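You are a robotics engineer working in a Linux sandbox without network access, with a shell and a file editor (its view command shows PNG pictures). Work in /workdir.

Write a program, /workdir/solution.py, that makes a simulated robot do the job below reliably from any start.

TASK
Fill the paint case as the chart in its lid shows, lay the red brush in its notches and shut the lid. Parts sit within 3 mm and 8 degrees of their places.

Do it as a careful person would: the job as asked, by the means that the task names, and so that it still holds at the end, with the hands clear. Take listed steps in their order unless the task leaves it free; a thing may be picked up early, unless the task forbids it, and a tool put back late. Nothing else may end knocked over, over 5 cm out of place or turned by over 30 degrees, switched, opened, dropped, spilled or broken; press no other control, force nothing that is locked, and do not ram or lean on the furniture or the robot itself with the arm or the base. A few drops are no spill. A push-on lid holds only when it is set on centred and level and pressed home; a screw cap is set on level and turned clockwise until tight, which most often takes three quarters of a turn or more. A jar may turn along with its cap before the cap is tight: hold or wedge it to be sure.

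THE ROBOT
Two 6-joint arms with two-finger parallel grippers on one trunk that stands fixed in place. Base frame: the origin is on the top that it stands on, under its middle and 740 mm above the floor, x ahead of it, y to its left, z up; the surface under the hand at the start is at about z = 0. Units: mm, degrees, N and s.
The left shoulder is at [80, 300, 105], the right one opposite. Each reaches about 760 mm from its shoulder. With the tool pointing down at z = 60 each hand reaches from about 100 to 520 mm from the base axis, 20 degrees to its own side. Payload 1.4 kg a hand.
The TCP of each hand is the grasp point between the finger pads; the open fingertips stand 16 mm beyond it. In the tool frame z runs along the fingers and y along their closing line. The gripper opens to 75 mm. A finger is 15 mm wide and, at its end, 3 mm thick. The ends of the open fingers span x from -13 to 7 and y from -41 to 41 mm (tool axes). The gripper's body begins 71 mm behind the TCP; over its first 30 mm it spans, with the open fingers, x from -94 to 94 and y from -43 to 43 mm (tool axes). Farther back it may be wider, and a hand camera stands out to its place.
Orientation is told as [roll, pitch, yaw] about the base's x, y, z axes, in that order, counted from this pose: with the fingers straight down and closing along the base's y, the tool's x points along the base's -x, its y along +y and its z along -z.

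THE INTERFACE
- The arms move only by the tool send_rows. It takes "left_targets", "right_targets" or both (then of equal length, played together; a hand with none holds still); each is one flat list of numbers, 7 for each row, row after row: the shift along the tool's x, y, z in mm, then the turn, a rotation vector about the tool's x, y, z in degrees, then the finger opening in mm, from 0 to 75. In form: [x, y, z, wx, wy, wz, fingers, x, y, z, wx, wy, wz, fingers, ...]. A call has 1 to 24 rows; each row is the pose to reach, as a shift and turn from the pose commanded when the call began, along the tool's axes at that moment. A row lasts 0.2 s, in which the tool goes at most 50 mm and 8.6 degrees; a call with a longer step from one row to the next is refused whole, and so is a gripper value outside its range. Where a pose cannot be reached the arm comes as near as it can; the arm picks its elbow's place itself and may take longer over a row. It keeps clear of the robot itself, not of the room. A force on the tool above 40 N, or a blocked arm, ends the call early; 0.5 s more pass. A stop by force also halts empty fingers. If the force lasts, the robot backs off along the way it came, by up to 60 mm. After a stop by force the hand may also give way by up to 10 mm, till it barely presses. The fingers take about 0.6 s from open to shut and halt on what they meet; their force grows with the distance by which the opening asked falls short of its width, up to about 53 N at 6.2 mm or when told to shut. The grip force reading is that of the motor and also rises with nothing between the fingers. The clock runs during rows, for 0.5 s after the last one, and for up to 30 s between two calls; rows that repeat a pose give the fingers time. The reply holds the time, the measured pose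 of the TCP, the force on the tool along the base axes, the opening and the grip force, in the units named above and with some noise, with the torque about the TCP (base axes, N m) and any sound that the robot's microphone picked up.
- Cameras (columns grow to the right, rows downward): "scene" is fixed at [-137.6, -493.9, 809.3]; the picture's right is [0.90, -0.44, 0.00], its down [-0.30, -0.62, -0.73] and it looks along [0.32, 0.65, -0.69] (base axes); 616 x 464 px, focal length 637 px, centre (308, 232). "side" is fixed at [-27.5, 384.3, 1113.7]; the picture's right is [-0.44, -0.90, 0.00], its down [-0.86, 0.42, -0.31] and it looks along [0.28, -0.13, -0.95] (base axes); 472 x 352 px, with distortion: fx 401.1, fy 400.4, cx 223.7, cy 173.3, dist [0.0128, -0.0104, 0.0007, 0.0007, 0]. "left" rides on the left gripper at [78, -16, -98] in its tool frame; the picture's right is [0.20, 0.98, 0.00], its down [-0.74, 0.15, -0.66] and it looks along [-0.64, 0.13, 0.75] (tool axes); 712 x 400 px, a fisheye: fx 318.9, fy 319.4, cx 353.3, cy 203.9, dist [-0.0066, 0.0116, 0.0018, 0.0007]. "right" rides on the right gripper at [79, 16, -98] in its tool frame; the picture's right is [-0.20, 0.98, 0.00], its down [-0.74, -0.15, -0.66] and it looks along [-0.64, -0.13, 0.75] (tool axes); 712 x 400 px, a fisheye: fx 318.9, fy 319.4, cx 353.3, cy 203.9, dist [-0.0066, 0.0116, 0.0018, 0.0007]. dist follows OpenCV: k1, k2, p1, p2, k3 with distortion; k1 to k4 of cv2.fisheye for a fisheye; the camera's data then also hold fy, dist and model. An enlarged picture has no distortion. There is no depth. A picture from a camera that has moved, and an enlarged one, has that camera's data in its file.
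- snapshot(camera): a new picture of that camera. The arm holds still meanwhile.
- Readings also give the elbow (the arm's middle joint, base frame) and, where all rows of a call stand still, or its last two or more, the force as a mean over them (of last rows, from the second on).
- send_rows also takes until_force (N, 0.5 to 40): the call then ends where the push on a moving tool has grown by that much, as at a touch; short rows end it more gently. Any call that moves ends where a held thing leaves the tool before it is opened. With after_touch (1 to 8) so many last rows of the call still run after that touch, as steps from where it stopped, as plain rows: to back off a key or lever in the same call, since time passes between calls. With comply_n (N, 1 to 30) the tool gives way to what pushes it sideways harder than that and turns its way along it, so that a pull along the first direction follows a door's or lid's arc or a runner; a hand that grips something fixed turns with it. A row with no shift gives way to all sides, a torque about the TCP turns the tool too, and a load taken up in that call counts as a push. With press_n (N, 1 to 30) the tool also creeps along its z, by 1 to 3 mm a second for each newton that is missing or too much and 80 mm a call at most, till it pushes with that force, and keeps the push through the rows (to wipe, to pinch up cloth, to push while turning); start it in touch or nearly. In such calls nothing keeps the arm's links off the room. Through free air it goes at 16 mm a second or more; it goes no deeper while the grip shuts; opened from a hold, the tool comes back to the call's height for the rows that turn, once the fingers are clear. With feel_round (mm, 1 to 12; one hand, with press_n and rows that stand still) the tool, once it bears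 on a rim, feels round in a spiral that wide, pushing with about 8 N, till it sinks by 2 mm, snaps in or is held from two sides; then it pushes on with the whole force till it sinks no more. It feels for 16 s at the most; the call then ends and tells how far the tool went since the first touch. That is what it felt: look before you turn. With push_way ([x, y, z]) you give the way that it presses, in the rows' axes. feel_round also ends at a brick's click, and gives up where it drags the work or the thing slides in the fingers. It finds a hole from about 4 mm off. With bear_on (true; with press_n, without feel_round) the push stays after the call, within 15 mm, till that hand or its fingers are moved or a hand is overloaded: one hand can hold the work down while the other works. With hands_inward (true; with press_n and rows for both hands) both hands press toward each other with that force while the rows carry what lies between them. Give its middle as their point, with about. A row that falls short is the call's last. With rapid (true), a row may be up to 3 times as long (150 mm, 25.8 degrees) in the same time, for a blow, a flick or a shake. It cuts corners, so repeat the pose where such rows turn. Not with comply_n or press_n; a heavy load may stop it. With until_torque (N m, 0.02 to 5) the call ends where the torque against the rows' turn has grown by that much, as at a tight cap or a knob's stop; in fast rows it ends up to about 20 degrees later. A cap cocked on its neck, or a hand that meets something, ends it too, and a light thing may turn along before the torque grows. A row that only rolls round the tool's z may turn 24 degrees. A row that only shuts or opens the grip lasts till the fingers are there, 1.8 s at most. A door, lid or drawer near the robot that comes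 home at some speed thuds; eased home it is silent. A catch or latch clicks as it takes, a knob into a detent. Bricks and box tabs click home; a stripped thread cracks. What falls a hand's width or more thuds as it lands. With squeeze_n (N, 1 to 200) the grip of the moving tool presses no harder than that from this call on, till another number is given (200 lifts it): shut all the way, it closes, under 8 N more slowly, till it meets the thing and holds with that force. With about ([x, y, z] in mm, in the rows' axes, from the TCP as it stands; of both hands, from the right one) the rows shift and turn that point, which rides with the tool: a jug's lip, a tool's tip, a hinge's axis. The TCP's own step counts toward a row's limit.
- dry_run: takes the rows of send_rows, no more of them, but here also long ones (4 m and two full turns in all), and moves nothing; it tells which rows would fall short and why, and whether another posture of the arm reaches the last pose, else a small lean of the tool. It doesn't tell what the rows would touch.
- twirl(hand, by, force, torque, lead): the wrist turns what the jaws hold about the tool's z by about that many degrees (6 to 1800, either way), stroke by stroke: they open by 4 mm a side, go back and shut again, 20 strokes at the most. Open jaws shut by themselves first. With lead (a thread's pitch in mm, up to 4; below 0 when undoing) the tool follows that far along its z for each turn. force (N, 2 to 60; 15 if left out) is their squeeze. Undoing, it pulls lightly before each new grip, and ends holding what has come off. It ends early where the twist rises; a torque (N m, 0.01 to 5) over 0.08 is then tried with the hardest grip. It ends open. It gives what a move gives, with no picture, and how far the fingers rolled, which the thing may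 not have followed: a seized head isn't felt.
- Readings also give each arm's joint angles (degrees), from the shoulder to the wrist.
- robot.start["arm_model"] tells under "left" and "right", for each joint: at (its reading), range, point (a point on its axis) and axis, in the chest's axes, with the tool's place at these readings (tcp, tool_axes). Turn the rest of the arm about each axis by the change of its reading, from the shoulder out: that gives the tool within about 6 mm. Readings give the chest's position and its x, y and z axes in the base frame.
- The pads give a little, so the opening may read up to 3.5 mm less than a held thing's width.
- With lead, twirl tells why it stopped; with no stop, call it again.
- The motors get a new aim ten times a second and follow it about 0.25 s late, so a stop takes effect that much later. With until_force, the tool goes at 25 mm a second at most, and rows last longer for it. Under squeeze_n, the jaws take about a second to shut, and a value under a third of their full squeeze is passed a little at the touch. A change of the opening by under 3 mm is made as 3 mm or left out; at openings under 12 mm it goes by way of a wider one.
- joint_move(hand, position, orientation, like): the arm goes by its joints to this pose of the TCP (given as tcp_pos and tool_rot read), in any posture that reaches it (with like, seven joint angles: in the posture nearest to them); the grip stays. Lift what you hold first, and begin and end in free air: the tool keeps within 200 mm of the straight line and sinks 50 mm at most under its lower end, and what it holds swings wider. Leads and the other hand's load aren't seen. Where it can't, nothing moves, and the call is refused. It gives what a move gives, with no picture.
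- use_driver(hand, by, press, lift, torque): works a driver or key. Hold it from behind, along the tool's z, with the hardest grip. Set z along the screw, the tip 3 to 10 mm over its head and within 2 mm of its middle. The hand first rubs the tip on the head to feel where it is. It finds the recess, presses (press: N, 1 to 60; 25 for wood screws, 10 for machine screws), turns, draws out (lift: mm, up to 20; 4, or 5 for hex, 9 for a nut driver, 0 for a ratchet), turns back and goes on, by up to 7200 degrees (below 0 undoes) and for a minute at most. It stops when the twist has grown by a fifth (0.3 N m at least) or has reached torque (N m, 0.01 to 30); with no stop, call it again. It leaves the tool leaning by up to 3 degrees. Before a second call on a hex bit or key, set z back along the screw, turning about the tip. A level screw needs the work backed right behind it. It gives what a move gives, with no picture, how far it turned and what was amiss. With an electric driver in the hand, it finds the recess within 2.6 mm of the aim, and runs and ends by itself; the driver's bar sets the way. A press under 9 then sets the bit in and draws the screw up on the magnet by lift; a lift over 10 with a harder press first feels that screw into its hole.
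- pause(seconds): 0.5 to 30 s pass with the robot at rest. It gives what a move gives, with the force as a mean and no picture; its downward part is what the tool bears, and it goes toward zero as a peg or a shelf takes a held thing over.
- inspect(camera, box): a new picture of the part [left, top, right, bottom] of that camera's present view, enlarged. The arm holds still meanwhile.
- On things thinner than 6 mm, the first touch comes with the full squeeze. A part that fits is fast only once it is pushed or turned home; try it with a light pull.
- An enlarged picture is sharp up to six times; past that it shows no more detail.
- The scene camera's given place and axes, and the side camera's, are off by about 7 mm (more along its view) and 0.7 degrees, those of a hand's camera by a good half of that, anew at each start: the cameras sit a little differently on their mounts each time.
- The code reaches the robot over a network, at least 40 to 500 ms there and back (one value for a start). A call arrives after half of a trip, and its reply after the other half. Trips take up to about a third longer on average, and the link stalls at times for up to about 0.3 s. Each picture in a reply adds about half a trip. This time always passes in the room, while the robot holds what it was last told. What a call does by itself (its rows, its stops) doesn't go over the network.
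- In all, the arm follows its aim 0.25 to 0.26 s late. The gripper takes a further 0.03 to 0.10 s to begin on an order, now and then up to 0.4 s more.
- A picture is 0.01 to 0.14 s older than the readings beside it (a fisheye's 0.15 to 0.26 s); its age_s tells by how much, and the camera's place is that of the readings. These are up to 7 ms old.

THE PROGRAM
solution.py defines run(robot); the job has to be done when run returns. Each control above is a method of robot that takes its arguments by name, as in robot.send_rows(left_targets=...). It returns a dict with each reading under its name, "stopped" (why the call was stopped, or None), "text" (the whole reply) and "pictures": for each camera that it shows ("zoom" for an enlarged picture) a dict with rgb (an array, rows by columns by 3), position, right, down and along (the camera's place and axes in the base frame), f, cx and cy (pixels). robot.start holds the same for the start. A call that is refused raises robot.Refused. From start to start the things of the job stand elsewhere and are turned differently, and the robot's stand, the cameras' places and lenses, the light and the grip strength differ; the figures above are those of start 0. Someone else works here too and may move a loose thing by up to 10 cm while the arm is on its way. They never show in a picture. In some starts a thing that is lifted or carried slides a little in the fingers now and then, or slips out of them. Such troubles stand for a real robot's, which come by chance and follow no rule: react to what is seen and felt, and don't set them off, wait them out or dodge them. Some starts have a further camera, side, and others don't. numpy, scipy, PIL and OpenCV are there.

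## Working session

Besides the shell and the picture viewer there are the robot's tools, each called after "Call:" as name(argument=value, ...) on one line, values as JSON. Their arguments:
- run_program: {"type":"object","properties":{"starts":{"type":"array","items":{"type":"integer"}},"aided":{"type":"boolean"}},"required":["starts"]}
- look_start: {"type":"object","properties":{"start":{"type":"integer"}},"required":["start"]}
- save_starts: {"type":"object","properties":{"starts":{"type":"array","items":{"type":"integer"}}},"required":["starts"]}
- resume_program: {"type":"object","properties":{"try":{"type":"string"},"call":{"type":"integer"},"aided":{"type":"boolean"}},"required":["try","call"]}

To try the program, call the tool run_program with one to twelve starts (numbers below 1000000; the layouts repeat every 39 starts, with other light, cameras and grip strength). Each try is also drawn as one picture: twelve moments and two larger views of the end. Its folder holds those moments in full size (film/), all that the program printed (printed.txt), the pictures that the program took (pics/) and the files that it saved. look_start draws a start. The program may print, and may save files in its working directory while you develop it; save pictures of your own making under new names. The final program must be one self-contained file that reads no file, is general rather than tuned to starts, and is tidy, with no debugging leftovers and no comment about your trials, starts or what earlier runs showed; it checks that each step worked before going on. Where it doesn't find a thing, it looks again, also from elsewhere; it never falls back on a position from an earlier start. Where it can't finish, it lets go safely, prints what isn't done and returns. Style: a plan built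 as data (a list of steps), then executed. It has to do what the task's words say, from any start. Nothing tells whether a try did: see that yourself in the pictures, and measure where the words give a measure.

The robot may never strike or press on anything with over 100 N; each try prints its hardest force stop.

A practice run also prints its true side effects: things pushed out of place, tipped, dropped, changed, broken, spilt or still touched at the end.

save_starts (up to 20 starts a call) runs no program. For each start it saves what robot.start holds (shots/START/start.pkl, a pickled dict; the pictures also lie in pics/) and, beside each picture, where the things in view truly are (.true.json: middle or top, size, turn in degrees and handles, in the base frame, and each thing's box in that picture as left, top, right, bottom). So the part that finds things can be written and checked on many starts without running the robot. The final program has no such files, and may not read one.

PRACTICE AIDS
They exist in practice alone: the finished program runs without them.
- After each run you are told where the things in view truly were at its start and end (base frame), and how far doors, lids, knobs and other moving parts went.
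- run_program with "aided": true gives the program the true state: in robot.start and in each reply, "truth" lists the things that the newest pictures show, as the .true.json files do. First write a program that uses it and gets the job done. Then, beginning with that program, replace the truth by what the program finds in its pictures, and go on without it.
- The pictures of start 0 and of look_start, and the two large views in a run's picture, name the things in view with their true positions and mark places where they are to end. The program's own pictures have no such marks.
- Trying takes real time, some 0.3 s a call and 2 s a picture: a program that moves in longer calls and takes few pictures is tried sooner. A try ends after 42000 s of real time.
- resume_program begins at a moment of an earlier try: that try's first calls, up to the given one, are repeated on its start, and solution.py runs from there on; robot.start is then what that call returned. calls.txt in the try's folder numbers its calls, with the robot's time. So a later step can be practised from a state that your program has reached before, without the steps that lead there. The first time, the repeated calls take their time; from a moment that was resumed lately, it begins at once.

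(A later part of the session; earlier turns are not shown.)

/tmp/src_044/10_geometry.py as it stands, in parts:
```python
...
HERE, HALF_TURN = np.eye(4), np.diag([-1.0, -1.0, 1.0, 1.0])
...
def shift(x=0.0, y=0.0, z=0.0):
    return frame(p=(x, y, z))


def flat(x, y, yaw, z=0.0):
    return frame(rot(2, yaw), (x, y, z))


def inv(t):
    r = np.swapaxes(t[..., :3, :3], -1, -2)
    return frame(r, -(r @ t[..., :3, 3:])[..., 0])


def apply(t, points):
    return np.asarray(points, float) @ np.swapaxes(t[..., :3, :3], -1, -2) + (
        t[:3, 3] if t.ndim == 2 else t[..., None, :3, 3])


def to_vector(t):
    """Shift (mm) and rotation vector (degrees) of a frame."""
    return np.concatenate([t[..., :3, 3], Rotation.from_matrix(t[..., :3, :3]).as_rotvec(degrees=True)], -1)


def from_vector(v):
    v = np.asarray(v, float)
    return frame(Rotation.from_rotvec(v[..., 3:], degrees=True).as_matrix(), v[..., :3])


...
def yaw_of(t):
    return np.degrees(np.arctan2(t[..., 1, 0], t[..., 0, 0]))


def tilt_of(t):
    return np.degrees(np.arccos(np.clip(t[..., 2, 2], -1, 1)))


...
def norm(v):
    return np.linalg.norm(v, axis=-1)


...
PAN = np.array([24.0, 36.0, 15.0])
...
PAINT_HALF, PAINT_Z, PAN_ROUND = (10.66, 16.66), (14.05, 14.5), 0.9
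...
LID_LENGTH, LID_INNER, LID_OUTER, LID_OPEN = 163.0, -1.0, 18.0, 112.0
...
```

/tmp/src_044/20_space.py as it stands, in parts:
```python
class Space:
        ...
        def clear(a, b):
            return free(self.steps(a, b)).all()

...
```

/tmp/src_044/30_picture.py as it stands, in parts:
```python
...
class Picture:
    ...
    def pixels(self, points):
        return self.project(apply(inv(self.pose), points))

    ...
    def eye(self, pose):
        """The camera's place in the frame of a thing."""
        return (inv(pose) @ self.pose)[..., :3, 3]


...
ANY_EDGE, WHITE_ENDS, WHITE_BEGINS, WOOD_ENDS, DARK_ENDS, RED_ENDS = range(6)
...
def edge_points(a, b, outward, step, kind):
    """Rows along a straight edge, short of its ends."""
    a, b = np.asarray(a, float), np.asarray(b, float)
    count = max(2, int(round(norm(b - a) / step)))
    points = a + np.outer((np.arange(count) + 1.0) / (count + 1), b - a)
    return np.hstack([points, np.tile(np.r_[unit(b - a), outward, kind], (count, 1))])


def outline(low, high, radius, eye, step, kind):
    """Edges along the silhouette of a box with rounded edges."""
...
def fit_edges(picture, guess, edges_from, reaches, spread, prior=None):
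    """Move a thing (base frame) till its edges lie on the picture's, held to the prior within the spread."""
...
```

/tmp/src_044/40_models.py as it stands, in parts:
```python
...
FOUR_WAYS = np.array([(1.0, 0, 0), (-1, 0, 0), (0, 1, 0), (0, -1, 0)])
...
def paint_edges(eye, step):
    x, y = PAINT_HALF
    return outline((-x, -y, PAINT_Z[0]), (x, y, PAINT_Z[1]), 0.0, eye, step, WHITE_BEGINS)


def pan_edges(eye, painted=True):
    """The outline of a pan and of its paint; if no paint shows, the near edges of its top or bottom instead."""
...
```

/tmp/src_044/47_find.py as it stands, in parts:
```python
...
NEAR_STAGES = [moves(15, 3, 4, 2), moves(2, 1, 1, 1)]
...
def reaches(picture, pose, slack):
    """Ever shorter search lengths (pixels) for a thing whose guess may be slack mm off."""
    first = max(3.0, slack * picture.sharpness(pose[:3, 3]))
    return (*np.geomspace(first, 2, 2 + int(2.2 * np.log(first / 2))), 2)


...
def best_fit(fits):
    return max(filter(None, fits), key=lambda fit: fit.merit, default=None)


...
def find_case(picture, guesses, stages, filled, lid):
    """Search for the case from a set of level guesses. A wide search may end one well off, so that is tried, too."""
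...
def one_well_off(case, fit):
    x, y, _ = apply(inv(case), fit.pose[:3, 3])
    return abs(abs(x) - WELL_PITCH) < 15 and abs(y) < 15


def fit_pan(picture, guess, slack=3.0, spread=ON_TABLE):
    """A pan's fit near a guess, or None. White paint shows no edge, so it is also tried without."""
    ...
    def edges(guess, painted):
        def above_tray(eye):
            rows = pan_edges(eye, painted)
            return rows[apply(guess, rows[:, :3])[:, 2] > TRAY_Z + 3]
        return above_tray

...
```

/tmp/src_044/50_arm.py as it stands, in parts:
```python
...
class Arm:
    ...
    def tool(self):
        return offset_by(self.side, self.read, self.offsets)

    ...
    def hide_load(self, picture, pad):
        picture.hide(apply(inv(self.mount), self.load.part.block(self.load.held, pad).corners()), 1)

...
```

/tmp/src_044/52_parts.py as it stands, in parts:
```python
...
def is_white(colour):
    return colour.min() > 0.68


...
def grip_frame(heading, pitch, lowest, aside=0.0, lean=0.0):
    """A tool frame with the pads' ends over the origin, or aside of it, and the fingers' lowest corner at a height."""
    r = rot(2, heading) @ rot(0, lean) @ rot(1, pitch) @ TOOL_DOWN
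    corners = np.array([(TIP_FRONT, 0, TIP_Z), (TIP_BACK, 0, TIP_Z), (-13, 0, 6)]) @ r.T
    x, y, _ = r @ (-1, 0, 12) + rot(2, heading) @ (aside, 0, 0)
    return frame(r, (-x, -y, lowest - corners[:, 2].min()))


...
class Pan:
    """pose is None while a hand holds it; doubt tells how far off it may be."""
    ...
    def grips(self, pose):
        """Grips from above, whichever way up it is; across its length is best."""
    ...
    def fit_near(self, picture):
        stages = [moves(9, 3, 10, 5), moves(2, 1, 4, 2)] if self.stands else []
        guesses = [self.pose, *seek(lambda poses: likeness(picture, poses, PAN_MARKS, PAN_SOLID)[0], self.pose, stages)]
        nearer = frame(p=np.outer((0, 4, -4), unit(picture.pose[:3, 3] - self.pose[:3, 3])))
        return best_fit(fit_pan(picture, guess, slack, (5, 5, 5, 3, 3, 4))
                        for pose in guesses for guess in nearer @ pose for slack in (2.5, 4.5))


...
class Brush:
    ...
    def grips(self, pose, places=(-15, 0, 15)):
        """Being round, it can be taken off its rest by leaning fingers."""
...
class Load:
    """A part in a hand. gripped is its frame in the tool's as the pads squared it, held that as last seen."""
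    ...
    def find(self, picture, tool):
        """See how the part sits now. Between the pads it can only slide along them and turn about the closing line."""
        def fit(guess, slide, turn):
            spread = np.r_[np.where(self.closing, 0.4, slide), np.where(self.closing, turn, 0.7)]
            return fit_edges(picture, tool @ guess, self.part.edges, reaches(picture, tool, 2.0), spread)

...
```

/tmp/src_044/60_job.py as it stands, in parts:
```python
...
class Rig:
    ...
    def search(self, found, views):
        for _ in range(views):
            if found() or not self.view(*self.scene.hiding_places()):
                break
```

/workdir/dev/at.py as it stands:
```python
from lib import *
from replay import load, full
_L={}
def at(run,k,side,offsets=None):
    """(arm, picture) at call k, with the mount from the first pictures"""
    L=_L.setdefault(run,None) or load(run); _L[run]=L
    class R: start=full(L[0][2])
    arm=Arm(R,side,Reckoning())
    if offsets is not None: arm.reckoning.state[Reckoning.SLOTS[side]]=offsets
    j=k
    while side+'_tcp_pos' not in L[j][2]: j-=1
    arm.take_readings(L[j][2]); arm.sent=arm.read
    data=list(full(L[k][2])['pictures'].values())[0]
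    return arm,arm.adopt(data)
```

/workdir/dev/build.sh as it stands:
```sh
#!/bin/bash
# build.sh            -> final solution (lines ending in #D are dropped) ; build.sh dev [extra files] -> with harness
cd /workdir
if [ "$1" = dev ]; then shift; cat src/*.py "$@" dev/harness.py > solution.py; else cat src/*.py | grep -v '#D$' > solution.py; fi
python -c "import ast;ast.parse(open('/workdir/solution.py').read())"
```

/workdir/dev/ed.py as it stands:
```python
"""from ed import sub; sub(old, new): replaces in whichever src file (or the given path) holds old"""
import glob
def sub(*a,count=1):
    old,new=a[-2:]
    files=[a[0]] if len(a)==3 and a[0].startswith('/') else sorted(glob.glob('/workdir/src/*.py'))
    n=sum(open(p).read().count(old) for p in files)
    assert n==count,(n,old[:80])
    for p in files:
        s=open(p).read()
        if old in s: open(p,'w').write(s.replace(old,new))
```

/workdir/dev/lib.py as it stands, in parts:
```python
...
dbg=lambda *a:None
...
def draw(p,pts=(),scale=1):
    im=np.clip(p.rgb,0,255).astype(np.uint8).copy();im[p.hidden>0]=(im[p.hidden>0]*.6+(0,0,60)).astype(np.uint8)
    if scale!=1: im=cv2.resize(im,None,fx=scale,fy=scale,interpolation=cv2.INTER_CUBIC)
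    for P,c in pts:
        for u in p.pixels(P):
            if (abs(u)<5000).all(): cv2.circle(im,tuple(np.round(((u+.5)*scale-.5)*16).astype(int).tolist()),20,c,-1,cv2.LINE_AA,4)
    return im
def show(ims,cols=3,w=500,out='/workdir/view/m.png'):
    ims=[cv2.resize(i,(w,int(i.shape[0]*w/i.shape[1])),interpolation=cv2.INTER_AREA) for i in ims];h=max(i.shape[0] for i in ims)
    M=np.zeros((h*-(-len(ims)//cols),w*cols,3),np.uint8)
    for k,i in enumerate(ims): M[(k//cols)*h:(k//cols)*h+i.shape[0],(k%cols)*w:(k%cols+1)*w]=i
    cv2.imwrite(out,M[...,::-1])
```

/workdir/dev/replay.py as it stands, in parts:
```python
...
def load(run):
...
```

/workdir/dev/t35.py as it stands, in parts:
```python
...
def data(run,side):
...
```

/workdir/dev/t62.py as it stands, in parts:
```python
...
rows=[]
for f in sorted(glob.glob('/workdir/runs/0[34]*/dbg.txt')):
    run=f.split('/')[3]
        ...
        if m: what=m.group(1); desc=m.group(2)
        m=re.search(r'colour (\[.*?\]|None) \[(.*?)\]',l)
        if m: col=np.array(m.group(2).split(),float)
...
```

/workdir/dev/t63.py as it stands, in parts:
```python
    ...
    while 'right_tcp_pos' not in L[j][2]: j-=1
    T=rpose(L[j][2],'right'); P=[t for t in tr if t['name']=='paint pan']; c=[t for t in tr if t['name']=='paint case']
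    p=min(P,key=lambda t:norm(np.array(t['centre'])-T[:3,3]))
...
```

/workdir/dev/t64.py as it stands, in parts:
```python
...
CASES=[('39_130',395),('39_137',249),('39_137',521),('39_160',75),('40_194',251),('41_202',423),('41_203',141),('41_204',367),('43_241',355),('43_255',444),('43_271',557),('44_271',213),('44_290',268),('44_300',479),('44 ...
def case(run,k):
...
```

```bash
cd /workdir/dev; cat > /tmp/e1.py <<'E'
from ed import sub
sub('''        return best_fit(fit_pan(picture, guess, slack, (5, 5, 5, 3, 3, 4))
                        for pose in guesses for guess in nearer @ pose for slack in (2.5, 4.5))
''','''        fits = (fit_pan(picture, guess, slack, (5, 5, 5, 3, 3, 4))
                for pose in guesses for guess in nearer @ pose for slack in (2.5, 4.5))
        return max(filter(None, fits), key=self.credit, default=None)

    def credit(self, fit):
        """From above, the outline also fits a tilted pan farther off, which one on the table cannot be."""
        oddness = 0.045 * max(tilt_of(fit.pose) - 2, 0) + 0.02 * max(abs(fit.pose[2, 3]) - 2, 0)
        return fit.merit * (1 - self.stands * oddness)
''')
E
PYTHONPATH=. python /tmp/e1.py
cat > t65.py <<'E'
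from lib import *
import re
from t64 import case,CASES
rows=[]
for f in sorted(glob.glob('/workdir/runs/04[34]*/dbg.txt')):
    run=f.split('/')[3]; run=str(int(run[:3]))+'_'+run[9:]
    for l in open(f):
        m=re.search(r' pick (pan|brush)\((.*?)\)',l)
        if m: what,desc=m.groups()
        m=re.search(r'^\[(\d+) .* close \[',l)
        if m and what=='pan' and desc.endswith('t0') and desc.split()[2]=='0': rows.append((run,int(m.group(1))))
n=0
for run,k in CASES+rows:
    arm,pic,guess=case(run,k); pan=Pan(guess,5); seen=[]
    pan.credit=lambda f:(seen.append(f),Pan.credit(pan,f))[1]
    new=pan.fit_near(pic); old=best_fit(seen); n+=1
    if new is not old:
        d=to_vector(inv(old.pose)@new.pose)
        if norm(d[:3])>0.7 or norm(d[3:])>1: print(run,k,[(round(f.merit),round(tilt_of(f.pose),1),round(f.pose[2,3],1)) for f in (old,new)],flush=True)
print(n)
E
(OMP_NUM_THREADS=1 python t65.py > /tmp/t65.txt 2>&1 &)
cat > t66.py <<'E'
from lib import *
from at import at
arm,pic=at('44_300',440,'right',np.array([0.6,1.5,-1.4,-1.2,0.2,-1.9]))
arm0,pic0=at('44_300',431,'right',np.array([0.6,1.5,-1.4,-1.2,0.2,-1.9]))
pan=Pan(None,5,[(4,np.ones(3))]); tool=arm.tool
g=inv(grip_frame(180,0,7.0)); print(to_vector(g))
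ims=[]
res=[]
for slip in Load.SLIPS:
    spread=np.r_[3,.4,3,.7,6,.7]
    f=fit_edges(pic,tool@slip@g,pan.edges,reaches(pic,tool,2.0),spread)
    res.append((f.share,to_vector(inv(tool@g)@f.pose),f))
res.sort(key=lambda r:-r[0]); keep=[]
for s,v,f in res:
    if all(norm((v-k[1])*[1,1,1,.5,.5,.5])>1.5 for k in keep): keep.append((s,v,f))
for s,v,f in keep[:6]:
    print(round(float(s),2),f.shown,v)
    im=draw(pic,[(apply(f.pose,pan.edges(pic.eye(f.pose))[:,:3]),(255,0,0))],2)
    u=(pic.pixels(np.array([f.pose[:3,3]]))[0]*2).astype(int); ims.append(im[u[1]-130:u[1]+170,u[0]-200:u[0]+200])
show(ims,3,450)
E
OMP_NUM_THREADS=1 python t66.py
```

```text
[ -1.  -0.  23. 180.  -0.   0.]
0.89 82 [ 5.44  0.19  4.38 -0.14 -8.23  0.  ]
0.72 85 [ 2.85  0.12  1.66 -0.04 -1.39  0.07]
0.72 83 [ 1.04  0.12 -0.55 -0.08 -5.39 -0.19]
0.7 88 [ 0.69  0.    0.   -0.21  8.15  0.19]
0.7 84 [  2.04   0.07  -2.18  -0.11 -11.03  -0.04]
0.67 85 [  1.18   0.08  -3.84  -0.03 -11.75  -0.12]
```

View /workdir/view/m.png

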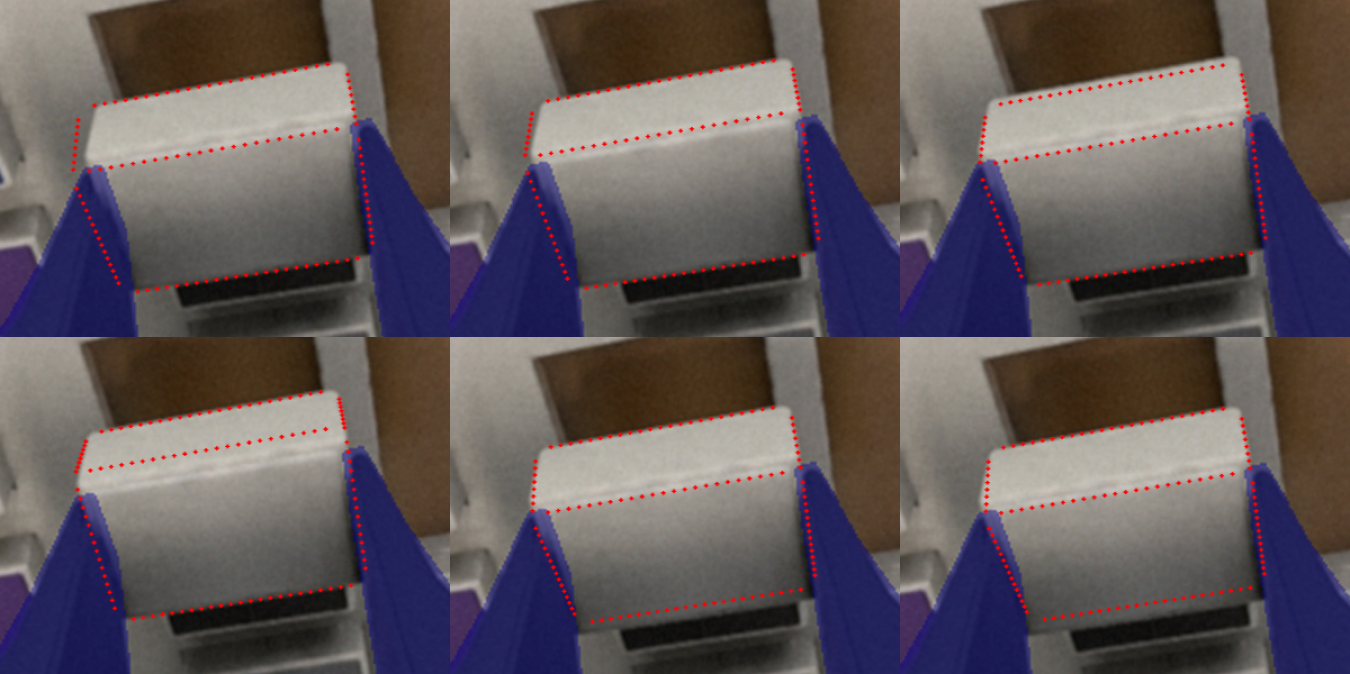

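```bash
cd /workdir/dev; cat >> t66.py <<'E'
print('painted')
res=[]
for slip in Load.SLIPS:
    spread=np.r_[3,.4,3,.7,6,.7]
    f=fit_edges(pic,tool@slip@g,pan_edges,reaches(pic,tool,2.0),spread)
    res.append((f.share,to_vector(inv(tool@g)@f.pose),f))
res.sort(key=lambda r:-r[0]); keep=[]
for s,v,f in res:
    if all(norm((v-k[1])*[1,1,1,.5,.5,.5])>1.5 for k in keep): keep.append((s,v,f))
for s,v,f in keep[:6]: print(round(float(s),2),f.shown,v)
E
OMP_NUM_THREADS=1 python t66.py | tail -7
cat > t67.py <<'E'
"""believed vs true tilt of held pans at unsunk measurements"""
from lib import *
import re
from replay import load
out=[]
for f in sorted(glob.glob('/workdir/runs/0[34]*/dbg.txt')):
    run=f.split('/')[3]
    if int(run[:3])<39: continue
    L=pickle.load(open(f.replace('dbg.txt','log.pkl'),'rb')); col=None; last=None
    for l in open(f):
        m=re.search(r'colour (\[.*?\]|None) \[(.*?)\]',l)
        if m: col=np.array(m.group(2).split(),float)
        m=re.search(r'^\[(\d+) .* gaps \[.*?\] h (\S+) pan \[(.*?)\] held \[(.*?)\] *(sunk)?',l)
        if m:
            if m.group(5) and last is not None:
                k,v=last; tr=[t for t in L[k][2].get('truth',[]) if t['name']=='paint pan' and t['centre'][2]>17]
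                if len(tr)==1: out.append((run,k,col.min()>.68,np.hypot(v[3],v[4])-tr[0]['tilt'],v[2]+11+7.5-tr[0]['centre'][2]))
            last=None if m.group(5) else (int(m.group(1)),np.array(m.group(3).split(),float))
for w in (False,True):
    V=np.array([o[3:] for o in out if o[2]==w]); print(w,len(V),np.percentile(V,[0,2,10,50,90,98,100],axis=0).T.round(1))
for o in out:
    if abs(o[3])>3.5 or abs(o[4])>3: print(o[0],o[1],'white'*bool(o[2]),'%.1f %.1f'%o[3:])
E
OMP_NUM_THREADS=1 python t67.py; cat /tmp/t65.txt
```

```text
painted
0.67 119 [ 2.73  0.13  1.56 -0.06 -0.88 -0.03]
0.58 122 [ 0.82 -0.07 -0.06 -0.22  6.43  0.29]
0.46 119 [-0.17  0.08  3.99 -0.07 11.47 -0.16]
0.43 128 [-1.03  0.04 -5.51  0.04 -3.68 -0.17]
0.42 136 [-4.51 -0.05 -6.18  0.02  4.48 -0.24]
0.4 121 [-5.87 -0.1  -1.2  -0.14 17.61 -0.12]
False 761 [[-10.6  -1.7  -1.4  -0.5   0.4   0.7   3.4]
 [ -5.   -1.   -0.6   0.    0.6   1.    3.2]]
True 83 [[-10.8  -4.5  -3.8  -1.1   1.2   2.    2.2]
 [ -4.2  -2.7  -0.9   0.8   1.9   2.5   3.7]]
039_start129 404 white -3.6 -1.6
039_start136 396  -4.6 2.9
039_start136 414  -3.9 2.7
039_start136 432  -4.3 2.1
039_start136 471  -4.3 2.6
039_start136 488  -4.5 3.1
039_start136 506  -4.5 3.2
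039_start136 534  -4.7 2.4
039_start158 415 white -3.9 -1.8
041_start195 311  -6.8 -4.1
041_start205 453 white -3.6 -0.3
042_start221 469 white -3.9 1.2
043_start241 211  -10.6 -4.9
043_start241 219  -10.1 -5.0
043_start241 226  -10.0 -4.9
043_start271 247  0.1 -4.0
043_start271 255  0.4 -3.5
043_start271 502 white -4.6 2.0
043_start271 523 white -4.4 2.4
043_start271 566 white -3.0 -4.2
043_start271 576 white -3.4 -3.7
043_start271 588 white -3.9 -2.1
043_start271 647  -10.4 -1.4
044_start269 525 white -3.7 0.0
044_start271 448 white -4.0 1.9
044_start271 467 white -4.0 2.4
044_start271 491 white -4.4 1.9
044_start300 442 white -10.8 3.7
39_160 75 [(123, np.float64(10.3), np.float64(2.1)), (90, np.float64(4.2), np.float64(-4.3))]
40_194 251 [(135, np.float64(8.0), np.float64(-6.1)), (112, np.float64(1.4), np.float64(-2.3))]
41_202 423 [(128, np.float64(9.9), np.float64(-5.1)), (108, np.float64(1.6), np.float64(-0.3))]
43_241 355 [(137, np.float64(9.2), np.float64(-8.6)), (121, np.float64(1.4), np.float64(-4.0))]
44_290 268 [(106, np.float64(7.7), np.float64(-1.7)), (88, np.float64(1.1), np.float64(-3.4))]
44_300 479 [(94, np.float64(10.0), np.float64(-3.9)), (79, np.float64(1.1), np.float64(0.6))]
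44_300 574 [(117, np.float64(11.6), np.float64(-4.1)), (101, np.float64(0.6), np.float64(1.5))]
43_241 355 [(137, np.float64(9.2), np.float64(-8.6)), (121, np.float64(1.4), np.float64(-4.0))]
```

```bash
cd /workdir/dev; cat > t68.py <<'E'
"""dataset of held white pans: per seating the first pictures, with the true pose in the camera's frame"""
from lib import *
import re, at as AT
from at import at
def short(x): return '%.0f %.0f %.0f y%.0f t%.0f' % (*x[:3, 3], yaw_of(x), min(tilt_of(x), 180 - tilt_of(x)))
GR=Pan(HERE,3).grips(HERE); data=[]
def code(s): 
    v=[float(x.lstrip('yt')) for x in s.split()]; return np.array([v[0],v[1],v[2],np.cos(np.radians(v[3]))*9,np.sin(np.radians(v[3]))*9,v[4]])
for f in sorted(glob.glob('/workdir/runs/0[34]*/dbg.txt')):
    run=f.split('/')[3]
    if int(run[:3])<39: continue
    rid=str(int(run[:3]))+'_'+run[9:]; AT._L.clear(); cur=None; col=None; filled=[]
    for l in open(f):
        m=re.search(r' pick (pan|brush)\((.*?)\) Move\(\S+ (\w+) w\d+ \((.*?)\)',l)
        if m: cur=dict(run=rid,side=m.group(3),ok=m.group(1)=='pan' and m.group(2).endswith('t0') and m.group(2).split()[2]=='0',grip=m.group(4),pics=[],well=None)
        if not cur or not cur['ok']: continue
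        m=re.search(r'colour (\[.*?\]|None) \[(.*?)\]',l)
        if m: cur['white']=np.array(m.group(2).split(),float).min()>.68
        m=re.search(r' close \[(.*?)\] \[(.*?)\]',l)
        if m: cur['off']=np.array(m.group(2).split(),float); cur['close']=np.array(m.group(1).split(),float)
        m=re.search(r' down \[(.*?)\]',l)
        if m: cur['down']=np.array(m.group(1).split(),float)
        m=re.search(r' seat_pan \w+ (\d+)',l)
        if m: cur['well']=int(m.group(1))
        m=re.search(r'^\[(\d+) .* gaps \[.*?\] h (\S+) pan \[(.*?)\] held \[(.*?)\] *(sunk)?',l)
        if m and cur.get('white') and not m.group(5) and len(cur['pics'])<3 and norm(cur['close'][3:5])<6:
            k=int(m.group(1)); arm,pic=at(rid,k,cur['side'],cur['off']); T=AT._L[rid][k][2]['truth']
            tr=[t for t in T if t['name']=='paint pan' and t['centre'][2]>17]; c=[t for t in T if t['name']=='paint case']
            if len(tr)!=1 or not c: continue
            g=min(GR,key=lambda g:norm(code(short(g.tool))-code(cur['grip'])))
            seen=inv(g.tool@from_vector(cur['down'])); v=np.array(m.group(3).split(),float)
            filled={k:None for k in range(cur['well'])}; true_case=flat(*c[0]['centre'][:2],c[0]['yaw'])@shift(0,-2)
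            hid=pic.hidden.copy(); arm.load=Load(Pan(None,3),seen,35); arm.hide_load(pic,3)
            guess=true_case; fit=find_case(pic,guess[None],NEAR_STAGES,filled,LID_OPEN); pic.hidden=hid
            if fit is None or one_well_off(guess,fit): continue
            if not cur['pics']: data.append(cur); cur['seen']=seen
            cur['pics'].append(dict(k=k,case=fit.pose,tilt=tr[0]['tilt'],centre=apply(inv(true_case),tr[0]['centre']),old=v))
pickle.dump(data,open('/tmp/white.pkl','wb')); print(len(data),sum(len(d['pics']) for d in data))
E
OMP_NUM_THREADS=1 timeout 570 python t68.py; cat /tmp/t65.txt | sed 's/np.float64//g' | tail -n +9
```

```text
60 168
43_271 235 [(121, (4.9), (3.0)), (112, (0.4), (5.9))]
44_290 268 [(106, (7.7), (-1.7)), (88, (1.1), (-3.4))]
44_300 479 [(94, (10.0), (-3.9)), (79, (1.1), (0.6))]
44_300 574 [(117, (11.6), (-4.1)), (101, (0.6), (1.5))]
44_300 669 [(104, (11.1), (-5.0)), (99, (1.2), (-0.4))]
```

```bash
cd /workdir/dev; cat > t69.py <<'E'
from lib import *
import at as AT
from at import at
data=pickle.load(open('/tmp/white.pkl','rb'))
half=np.r_[PAN[:2]/2,0]
def sil(eye): return outline(-half, half + (0, 0, PAINT_Z[0]), PAN_ROUND, eye, 1.5, ANY_EDGE)
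def near(eye,inset,z,kind=ANY_EDGE):
    rows=[]
    for o in FOUR_WAYS:
        if (eye-o*half)@o>0:
            m=o*(half-inset)+(0,0,z); a=np.cross(o,(0,0,1))*(half-1-inset); rows.append(edge_points(m-a,m+a,o,1.5,kind))
    return rows
V={'cur':lambda e:pan_edges(e,False),'paint':lambda e:pan_edges(e,True),'sil':sil,
   'union':lambda e:np.vstack([pan_edges(e,False),*near(e,1.34,PAINT_Z[1])]),
   'border':lambda e:np.vstack([sil(e),*near(e,1.34,PAINT_Z[1])]),
   'mid':lambda e:np.vstack([sil(e),*near(e,0.5,13.8)])}
R={k:[] for k in V}
for d in data:
    if d['run'] not in AT._L: AT._L.clear()
    P=[at(d['run'],p['k'],d['side'],d['off']) for p in d['pics']]
    for name,edges in V.items():
        pan=Pan(None,3); pan.edges=edges; load=Load(pan,d['seen'],35)
        for p,(arm,pic) in zip(d['pics'],P):
            try: load.find(pic,arm.tool)
            except Awkward: R[name].append((np.nan,)*4); continue
            pose=inv(p['case'])@arm.tool@load.held
            R[name].append((tilt_of(pose)-p['tilt'],*(apply(pose,(0,0,7.5))-p['centre'])))
pickle.dump(R,open('/tmp/white_r.pkl','wb'))
for name,r in R.items():
    r=np.array(r); ok=~np.isnan(r[:,0]); e=np.abs(r[ok]); e=np.c_[e[:,0],norm(r[ok,1:3]),e[:,3]]
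    print('%-7s lost %d'%(name,(~ok).sum()),'tilt/xy/z pct50,90,98,max',np.percentile(e,[50,90,98,100],axis=0).T.round(1).tolist())
E
OMP_NUM_THREADS=1 timeout 570 python t69.py; tail -2 /tmp/t65.txt | sed 's/np.float64//g'
```

```text
cur     lost 0 tilt/xy/z pct50,90,98,max [[1.2, 3.6, 4.9, 10.8], [1.1, 2.9, 5.6, 6.9], [0.8, 1.8, 4.5, 5.1]]
paint   lost 0 tilt/xy/z pct50,90,98,max [[1.1, 3.1, 3.9, 4.3], [0.9, 1.8, 3.1, 3.9], [0.6, 2.0, 2.8, 4.5]]
sil     lost 0 tilt/xy/z pct50,90,98,max [[0.7, 2.0, 3.9, 7.3], [1.0, 1.6, 2.0, 2.4], [0.5, 1.7, 5.0, 11.0]]
union   lost 0 tilt/xy/z pct50,90,98,max [[1.5, 3.4, 3.9, 5.9], [1.2, 2.7, 4.0, 4.3], [0.9, 1.9, 3.3, 5.1]]
border  lost 0 tilt/xy/z pct50,90,98,max [[2.0, 5.3, 6.7, 7.1], [1.0, 2.4, 3.6, 4.3], [1.1, 2.3, 4.6, 11.0]]
mid     lost 0 tilt/xy/z pct50,90,98,max [[0.9, 2.2, 3.9, 7.7], [0.9, 1.9, 3.3, 6.2], [0.6, 2.2, 4.9, 5.2]]
44_300 669 [(104, (11.1), (-5.0)), (99, (1.2), (-0.4))]
305
```

```bash
cd /workdir/dev
python - <<'E'
s=open('t69.py').read()
a=s.index("V={'cur'"); b=s.index("R={k")
s=s[:a]+'''def nr(e,inset,z,n): return [r[::n] for r in near(e,inset,z)]
V={'sil':sil,'paint4':lambda e:np.vstack([sil(e),paint_edges(e,4.0)]),'paint7':lambda e:np.vstack([sil(e),paint_edges(e,7.0)]),
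   'cur3':lambda e:np.vstack([sil(e),*nr(e,0,13.15,3)]),'mid3':lambda e:np.vstack([sil(e),*nr(e,0.5,13.8,3)]),
   'mid2':lambda e:np.vstack([sil(e),*nr(e,0.3,13.7,2)])}
'''+s[b:]+'''
ids=[(d['run'],p['k']) for d in data for p in d['pics']]
for name,r in R.items(): print(name,[(i,np.round(v,0).tolist()) for i,v in zip(ids,r) if abs(v[0])>4.5 or abs(v[3])>3.5 or np.hypot(v[1],v[2])>3.5])
'''
open('t70.py','w').write(s)
E
OMP_NUM_THREADS=1 timeout 570 python t70.py | sed "s/\.0//g; s/'//g" | cut -c1-420
```

```text
sil     lost 0 tilt/xy/z pct50,90,98,max [[0.7, 2, 3.9, 7.3], [1, 1.6, 2, 2.4], [0.5, 1.7, 5, 11]]
paint4  lost 0 tilt/xy/z pct50,90,98,max [[0.8, 2.5, 3.5, 4.5], [0.9, 1.6, 2.1, 2.2], [0.6, 1.7, 4.8, 9.1]]
paint7  lost 0 tilt/xy/z pct50,90,98,max [[0.7, 2.3, 3.5, 4.5], [0.9, 1.6, 1.9, 2.2], [0.6, 1.8, 4.9, 11.1]]
cur3    lost 0 tilt/xy/z pct50,90,98,max [[0.8, 3.6, 7.9, 14.7], [1, 1.9, 2.7, 3], [0.6, 1.8, 5, 10.9]]
mid3    lost 0 tilt/xy/z pct50,90,98,max [[0.9, 2, 3.8, 4.1], [0.9, 1.6, 2.1, 3.8], [0.6, 1.8, 5, 11.4]]
mid2    lost 0 tilt/xy/z pct50,90,98,max [[0.9, 2, 4.8, 14.7], [1, 1.6, 3.2, 4], [0.6, 1.9, 3.3, 4.9]]
sil [((40_192, 463), [7, -1, 1, -0]), ((42_232, 481), [-2, -1, -0, -10]), ((42_232, 483), [-2, -1, 0, -11]), ((43_271, 564), [-4, 1, -1, -5]), ((43_271, 566), [-4, 1, -1, -5]), ((43_271, 574), [-4, -0, -1, -5])]
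paint4 [((42_232, 481), [-3, -1, 0, -9]), ((42_232, 483), [-2, 0, -0, -5]), ((43_271, 564), [-4, 1, -1, -5]), ((43_271, 566), [-4, 0, -1, -5]), ((43_271, 574), [-5, -0, -1, -5])]
paint7 [((42_232, 481), [-1, -0, -0, -10]), ((42_232, 483), [-3, -0, 0, -11]), ((43_271, 564), [-4, 1, -1, -5]), ((43_271, 566), [-4, 1, -1, -5]), ((43_271, 574), [-5, -0, -1, -5])]
cur3 [((42_232, 481), [-2, -1, -0, -10]), ((42_232, 483), [-2, -1, 0, -11]), ((43_271, 564), [-4, 1, -1, -5]), ((43_271, 566), [-4, 1, -1, -5]), ((43_271, 574), [-5, -0, -1, -5]), ((43_295, 447), [9, 1, 0, -1]), ((44_300, 679), [14, 1, -0, 2]), ((44_300, 681), [15, 1, 1, 1]), ((44_300, 683), [15, 1, 1, 2])]
mid3 [((42_232, 481), [-2, -1, -0, -10]), ((42_232, 483), [-1, -1, 0, -11]), ((43_271, 564), [-4, 1, -1, -5]), ((43_271, 566), [-4, 1, -1, -5]), ((43_271, 574), [-4, 0, -1, -7]), ((43_334, 475), [-2, 4, -0, 1])]
mid2 [((43_271, 564), [-4, 1, -1, -5]), ((43_271, 566), [-4, 0, -1, -5]), ((43_271, 574), [-5, -0, -1, -4]), ((43_329, 489), [-3, 4, 1, 1]), ((43_334, 475), [-2, 4, -0, 1]), ((44_300, 679), [14, 1, -0, 2]), ((44_300, 681), [15, 1, 1, 1]), ((44_300, 683), [15, 1, 1, 2])]
```

```bash
cd /workdir/dev; python - <<'E'
s=open('t70.py').read()
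a=s.index("V={'sil'"); b=s.index("R={k")
s=s[:a]+'''V={'paint%.1f'%st:(lambda e,st=st:np.vstack([sil(e),paint_edges(e,st)])) for st in (1.5,2.2,3.0)}
'''+s[b:]
open('t70.py','w').write(s)
E
OMP_NUM_THREADS=1 timeout 570 python t70.py | sed "s/\.0//g; s/'//g" | cut -c1-420; grep -n "pan_edges\|\.edges\b\|is_white" ../src/*.py | cut -c1-170
```

```text
paint1.5 lost 0 tilt/xy/z pct50,90,98,max [[1.1, 3.1, 3.9, 4.3], [0.9, 1.8, 3.1, 3.9], [0.6, 2, 2.8, 4.5]]
paint2.2 lost 0 tilt/xy/z pct50,90,98,max [[1.1, 3.1, 3.9, 7.7], [0.9, 1.6, 2.2, 3.1], [0.5, 1.6, 3.6, 6.3]]
paint3 lost 0 tilt/xy/z pct50,90,98,max [[0.8, 2.9, 3.6, 5.4], [0.9, 1.6, 2.1, 2.7], [0.6, 1.6, 3.5, 5.6]]
paint1.5 [((42_232, 481), [0, 0, -0, -4]), ((42_232, 483), [-2, 0, 1, -5]), ((43_241, 448), [-3, 4, 1, 3]), ((43_241, 450), [-3, 3, 1, 3])]
paint2.2 [((42_232, 483), [-3, 0, 1, -4]), ((43_271, 564), [8, 2, -1, -6]), ((43_271, 566), [-1, 1, -0, -6]), ((43_271, 574), [6, 1, -1, -6])]
paint3 [((42_232, 483), [-3, 0, 1, -4]), ((43_271, 564), [-4, 1, -1, -5]), ((43_271, 566), [-5, 1, -1, -5]), ((43_271, 574), [1, 1, -1, -6])]
../src/40_models.py:31:def pan_edges(eye, painted=True):
../src/47_find.py:82:        fit = fit_edges(picture, guess, partial(pan_edges, painted=painted), reaches(picture, guess, slack), spread)
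../src/47_find.py:164:    edges = partial(pan_edges, painted=not is_white(colour))
../src/47_find.py:192:            rows = pan_edges(eye, painted)
../src/52_parts.py:17:def is_white(colour):
../src/52_parts.py:85:        return pan_edges(eye, not is_white(self.colour))
../src/52_parts.py:216:            return fit_edges(picture, tool @ guess, self.part.edges, reaches(picture, tool, 2.0), spread)
```

```bash
cd /workdir/dev; cat > /tmp/e1.py <<'E'
from ed import sub
sub("def pan_edges(eye, painted=True):","def pan_edges(eye, painted=True, paint_step=1.5):")
sub("return np.vstack(rows + [paint_edges(eye, 1.5)])","return np.vstack(rows + [paint_edges(eye, paint_step)])")
sub('''        return pan_edges(eye, not is_white(self.colour))
''','''        """The border of white paint shows only in some lights, so it counts for less."""
        return pan_edges(eye, paint_step=3.0 if is_white(self.colour) else 1.5)
''')
E
PYTHONPATH=. python /tmp/e1.py; cd ..; dev/build.sh dev; cp -r src /tmp/src_045
```

```text
(no output)
```

Call:
run_program(starts=[300,271,137,232], aided=true)

```text
start 300: the program ran to its end; ended at 976 s after 542 calls; force stops 0; side effects: none; picture: runs/045_start300/film.png
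truly, at the start (base frame, mm): paint case middle [357.0, -121.0, 9.0], turned -88.0 degrees; paint pan middle [269.0, -521.0, 8.0], turned 41.0 degrees; paint pan middle [517.0, -294.0, 8.0], turned 63.0 degrees; paint pan middle [88.0, -20.0, 8.0], turned 16.0 degrees; paint pan middle [302.0, -391.0, 8.0], turned 121.0 degrees; paint pan middle [368.0, 98.0, 8.0], turned -87.0 degrees; paint pan middle [145.0, -36.0, 8.0], turned 15.0 degrees; paint pan middle [240.0, -434.0, 8.0], turned -124.0 degrees; paint pan middle [225.0, -280.0, 8.0], turned -115.0 degrees; paint pan middle [222.0, -39.0, 8.0], turned 81.0 degrees; paint pan middle [229.0, 115.0, 8.0], turned -100.0 degrees; paint pan middle [82.0, 102.0, 8.0], turned 10.0 degrees; watercolour brush middle [385.0, -351.0, 18.0], turned -118.0 degrees; brush rest middle [385.0, -351.0, 10.0], turned -118.0 degrees; paint case lid middle [480.0, -116.0, 84.0], turned to 112.0 degrees (shut 0.0, open 112.0); leaflet middle [603.0, 158.0, 133.0], turned -88.0 degrees
truly, at the end (base frame, mm): paint case middle [356.0, -121.0, 9.0], turned -88.0 degrees; paint pan middle [393.0, -33.0, 14.0], turned 92.0 degrees; paint pan middle [393.0, -67.0, 14.0], turned -88.0 degrees; paint pan middle [395.0, -102.0, 14.0], turned 93.0 degrees; paint pan middle [396.0, -137.0, 14.0], turned -88.0 degrees; paint pan middle [398.0, -172.0, 14.0], turned -88.0 degrees; paint pan middle [399.0, -207.0, 14.0], turned 92.0 degrees; paint pan middle [336.0, -35.0, 14.0], turned 92.0 degrees; paint pan middle [338.0, -70.0, 14.0], turned -88.0 degrees; paint pan middle [339.0, -105.0, 14.0], turned -88.0 degrees; paint pan middle [340.0, -140.0, 14.0], turned 92.0 degrees; paint pan middle [342.0, -175.0, 14.0], turned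 -88.0 degrees; paint pan middle [343.0, -210.0, 14.0], turned 92.0 degrees; watercolour brush middle [297.0, -124.0, 15.0], turned -88.0 degrees; brush rest middle [386.0, -352.0, 10.0], turned -118.0 degrees; paint case lid middle [353.0, -122.0, 25.0], turned to -0.0 degrees (shut 0.0, open 112.0)
truly, parts that move: paint case lid turns from 0 (shut) to 112 (open) degrees: 112 at the start, -0 to 112 on the way, -0 at the end
fill well 6 of the back row: the pan does not sit in its well
The case is filled, the brush laid in and the lid shut.
calls 543 pics 206 clock 976.1 real 1373 robot 1118

start 271: the program ran to its end; ended at 1282 s after 665 calls; force stops 0; side effects: none; picture: runs/045_start271/film.png
truly, at the start (base frame, mm): paint case middle [498.0, 2.0, 9.0], turned -90.0 degrees; paint pan middle [386.0, -252.0, 8.0], turned -2.0 degrees; paint pan middle [216.0, -128.0, 8.0], turned 161.0 degrees; paint pan middle [243.0, 364.0, 8.0], turned -177.0 degrees; paint pan middle [302.0, -254.0, 8.0], turned 15.0 degrees; paint pan middle [210.0, 103.0, 8.0], turned 172.0 degrees; paint pan middle [184.0, 4.0, 8.0], turned 116.0 degrees; paint pan middle [384.0, 189.0, 8.0], turned -20.0 degrees; paint pan middle [341.0, -325.0, 8.0], turned 89.0 degrees; paint pan middle [34.0, -161.0, 8.0], turned 0.0 degrees; paint pan middle [226.0, -324.0, 8.0], turned -100.0 degrees; paint pan middle [122.0, 25.0, 8.0], turned 31.0 degrees; paint pan middle [282.0, 266.0, 8.0], turned -89.0 degrees; watercolour brush middle [349.0, -134.0, 18.0], turned -84.0 degrees; leaflet middle [554.0, 378.0, 133.0], turned -89.0 degrees; brush rest middle [349.0, -134.0, 10.0], turned -84.0 degrees
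truly, at the end (base frame, mm): paint case middle [498.0, 1.0, 9.0], turned -90.0 degrees; paint pan middle [539.0, 89.0, 14.0], turned 90.0 degrees; paint pan middle [539.0, 54.0, 14.0], turned -90.0 degrees; paint pan middle [538.0, 18.0, 14.0], turned 90.0 degrees; paint pan middle [538.0, -17.0, 14.0], turned 89.0 degrees; paint pan middle [538.0, -52.0, 14.0], turned 90.0 degrees; paint pan middle [538.0, -86.0, 14.0], turned 89.0 degrees; paint pan middle [482.0, 89.0, 14.0], turned -91.0 degrees; paint pan middle [483.0, 54.0, 14.0], turned 90.0 degrees; paint pan middle [482.0, 19.0, 14.0], turned -90.0 degrees; paint pan middle [482.0, -16.0, 14.0], turned -90.0 degrees; paint pan middle [482.0, -51.0, 14.0], turned -91.0 degrees; paint pan middle [481.0, -86.0, 14.0], turned 90.0 degrees; watercolour brush middle [440.0, 4.0, 15.0], turned -91.0 degrees; brush rest middle [351.0, -134.0, 10.0], turned -84.0 degrees; leaflet middle [554.0, 378.0, 133.0], turned -89.0 degrees
truly, parts that move: paint case lid turns from 0 (shut) to 112 (open) degrees: 112 at the start, -0 to 112 on the way, -0 at the end
fill well 6 of the back row: the pan did not go into its well
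fill well 6 of the back row: the pan cannot be put in as it is held
The case is filled, the brush laid in and the lid shut.
calls 666 pics 236 clock 1281.5 real 1769 robot 1512

start 137: the program ran to its end; ended at 1478 s after 675 calls; force stops 0; side effects: none; picture: runs/045_start137/film.png
truly, at the start (base frame, mm): paint case middle [326.0, -85.0, 9.0], turned -89.0 degrees; paint pan middle [233.0, -405.0, 8.0], turned 162.0 degrees; paint pan middle [423.0, -516.0, 8.0], turned 102.0 degrees; paint pan middle [418.0, 86.0, 8.0], turned -130.0 degrees; paint pan middle [413.0, -268.0, 8.0], turned 94.0 degrees; paint pan middle [356.0, 154.0, 8.0], turned 82.0 degrees; paint pan middle [472.0, -179.0, 8.0], turned 148.0 degrees; paint pan middle [424.0, 178.0, 8.0], turned -82.0 degrees; paint pan middle [214.0, -255.0, 8.0], turned -103.0 degrees; paint pan middle [324.0, -246.0, 8.0], turned 18.0 degrees; paint pan middle [187.0, -144.0, 8.0], turned 177.0 degrees; paint pan middle [169.0, -16.0, 8.0], turned 123.0 degrees; paint pan middle [236.0, 225.0, 8.0], turned 80.0 degrees; watercolour brush middle [469.0, -358.0, 18.0], turned -79.0 degrees; brush rest middle [469.0, -358.0, 10.0], turned -79.0 degrees; leaflet middle [599.0, 189.0, 133.0], turned -96.0 degrees
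truly, at the end (base frame, mm): paint case middle [326.0, -86.0, 9.0], turned -88.0 degrees; paint pan middle [363.0, 3.0, 14.0], turned -88.0 degrees; paint pan middle [364.0, -32.0, 14.0], turned -88.0 degrees; paint pan middle [365.0, -67.0, 14.0], turned 92.0 degrees; paint pan middle [366.0, -102.0, 14.0], turned 92.0 degrees; paint pan middle [367.0, -137.0, 14.0], turned 92.0 degrees; paint pan middle [368.0, -172.0, 14.0], turned 92.0 degrees; paint pan middle [307.0, 1.0, 14.0], turned -88.0 degrees; paint pan middle [308.0, -34.0, 14.0], turned -88.0 degrees; paint pan middle [310.0, -69.0, 14.0], turned 92.0 degrees; paint pan middle [310.0, -104.0, 14.0], turned -88.0 degrees; paint pan middle [311.0, -139.0, 14.0], turned 92.0 degrees; paint pan middle [312.0, -174.0, 14.0], turned -88.0 degrees; watercolour brush middle [267.0, -87.0, 15.0], turned -88.0 degrees; brush rest middle [469.0, -358.0, 10.0], turned -79.0 degrees; paint case lid middle [323.0, -86.0, 25.0], turned to -0.0 degrees (shut 0.0, open 112.0)
truly, parts that move: paint case lid turns from 0 (shut) to 112 (open) degrees: 112 at the start, -0 to 112 on the way, -0 at the end
fetch out pans from behind the lid: the fingers did not close on the pan
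fill well 6 of the front row: the pan was not where it had been
fill well 6 of the front row: the pan did not go into its well
fill well 6 of the front row: the case was not where it had been
The case is filled, the brush laid in and the lid shut.
calls 676 pics 247 clock 1477.5 real 1993 robot 1715

start 232: the program ran to its end; ended at 1248 s after 724 calls; force stops 0; side effects: none; picture: runs/045_start232/film.png
truly, at the start (base frame, mm): paint case middle [498.0, 2.0, 9.0], turned -90.0 degrees; paint pan middle [386.0, -252.0, 8.0], turned -2.0 degrees; paint pan middle [216.0, -128.0, 8.0], turned 161.0 degrees; paint pan middle [243.0, 364.0, 8.0], turned -177.0 degrees; paint pan middle [302.0, -254.0, 8.0], turned 15.0 degrees; paint pan middle [210.0, 103.0, 8.0], turned 172.0 degrees; paint pan middle [184.0, 4.0, 8.0], turned 116.0 degrees; paint pan middle [384.0, 189.0, 8.0], turned -20.0 degrees; paint pan middle [341.0, -325.0, 8.0], turned 89.0 degrees; paint pan middle [34.0, -161.0, 8.0], turned 0.0 degrees; paint pan middle [226.0, -324.0, 8.0], turned -100.0 degrees; paint pan middle [122.0, 25.0, 8.0], turned 31.0 degrees; paint pan middle [282.0, 266.0, 8.0], turned -89.0 degrees; watercolour brush middle [349.0, -134.0, 18.0], turned -84.0 degrees; leaflet middle [554.0, 378.0, 133.0], turned -89.0 degrees; brush rest middle [349.0, -134.0, 10.0], turned -84.0 degrees
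truly, at the end (base frame, mm): paint case middle [498.0, 2.0, 9.0], turned -90.0 degrees; paint pan middle [538.0, 89.0, 14.0], turned 90.0 degrees; paint pan middle [539.0, 54.0, 14.0], turned -90.0 degrees; paint pan middle [538.0, 19.0, 14.0], turned 90.0 degrees; paint pan middle [538.0, -16.0, 14.0], turned 90.0 degrees; paint pan middle [538.0, -51.0, 14.0], turned 90.0 degrees; paint pan middle [538.0, -86.0, 14.0], turned -90.0 degrees; paint pan middle [482.0, 89.0, 14.0], turned -90.0 degrees; paint pan middle [482.0, 54.0, 14.0], turned -90.0 degrees; paint pan middle [483.0, 19.0, 14.0], turned -90.0 degrees; paint pan middle [482.0, -16.0, 14.0], turned -90.0 degrees; paint pan middle [482.0, -51.0, 14.0], turned -90.0 degrees; paint pan middle [482.0, -86.0, 14.0], turned -90.0 degrees; watercolour brush middle [439.0, 1.0, 15.0], turned -89.0 degrees; brush rest middle [351.0, -134.0, 10.0], turned -83.0 degrees; leaflet middle [554.0, 378.0, 133.0], turned -89.0 degrees
truly, parts that move: paint case lid turns from 0 (shut) to 112 (open) degrees: 112 at the start, -0 to 112 on the way, -0 at the end
fill well 6 of the front row: the pan cannot be put in as it is held
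lay the brush in its notches: the brush does not lie right in its notches
lay the brush in its notches: the brush does not lie right in its notches
The case is filled, the brush laid in and the lid shut.
calls 725 pics 258 clock 1247.7 real 1730 robot 1446
```

```bash
cd /workdir; cat dev/brush_stats.py; grep -nE "brush off|laid" runs/045_start271/dbg.txt | cut -c1-170
```

```text
import pickle,sys,glob,re
import numpy as np
for d in sorted(sum([glob.glob('runs/%s_*'%r) for r in sys.argv[1:]],[])):
    L=pickle.load(open(d+'/log.pkl','rb')); L=L if isinstance(L,list) else L['log']
    lines=open(d+'/dbg.txt').read().split('\n'); last=None
    for l in lines:
        if 'brush off' in l: last=l
        m=re.match(r'\[(\d+) .*laid \[(.*?)\] \[(.*?)\]',l)
        if m:
            k=int(m[1]); T=L[k][2].get('truth') or []
            b=[t for t in T if t['name']=='watercolour brush']; c=[t for t in T if t['name']=='paint case']
            s='?'
            if b and c:
                b=b[0];c=c[0];a=np.radians(c['yaw']);e=np.array(b['centre'])-c['centre']
                x=e[0]*np.cos(a)+e[1]*np.sin(a);y=-e[0]*np.sin(a)+e[1]*np.cos(a); s='%4.1f %5.1f %2.0f'%(x,y+59,b['centre'][2])
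            print(d[5:8],d[14:],k,'true',s,'| seen',m[3].split()[0],m[3].split()[1],'| before',last.split('brush off')[1][:60] if last else '')
            last=None
534:[635 p229 t1215]   brush off [ 3.4 -2.6 29.8  0.4  0.3  0.2] held [-16.2   0.4  13.5]
536:[637 p230 t1218]   brush off [-0.5 -4.4 11.4 -0.5 -0.7 -0.2] held [-16.2   0.3  13.5]
538:[639 p231 t1221]   brush off [-0.5 -0.7  9.5 -0.3  0.2 -0.3] held [-16.2   0.3  13.5]
541:[646 p232 t1230]    laid [ -1.4 -56.   16.    0.2   0.3  -0.5] [ -1.7 -55.9  15.1   0.    0.1  -0.4]
```

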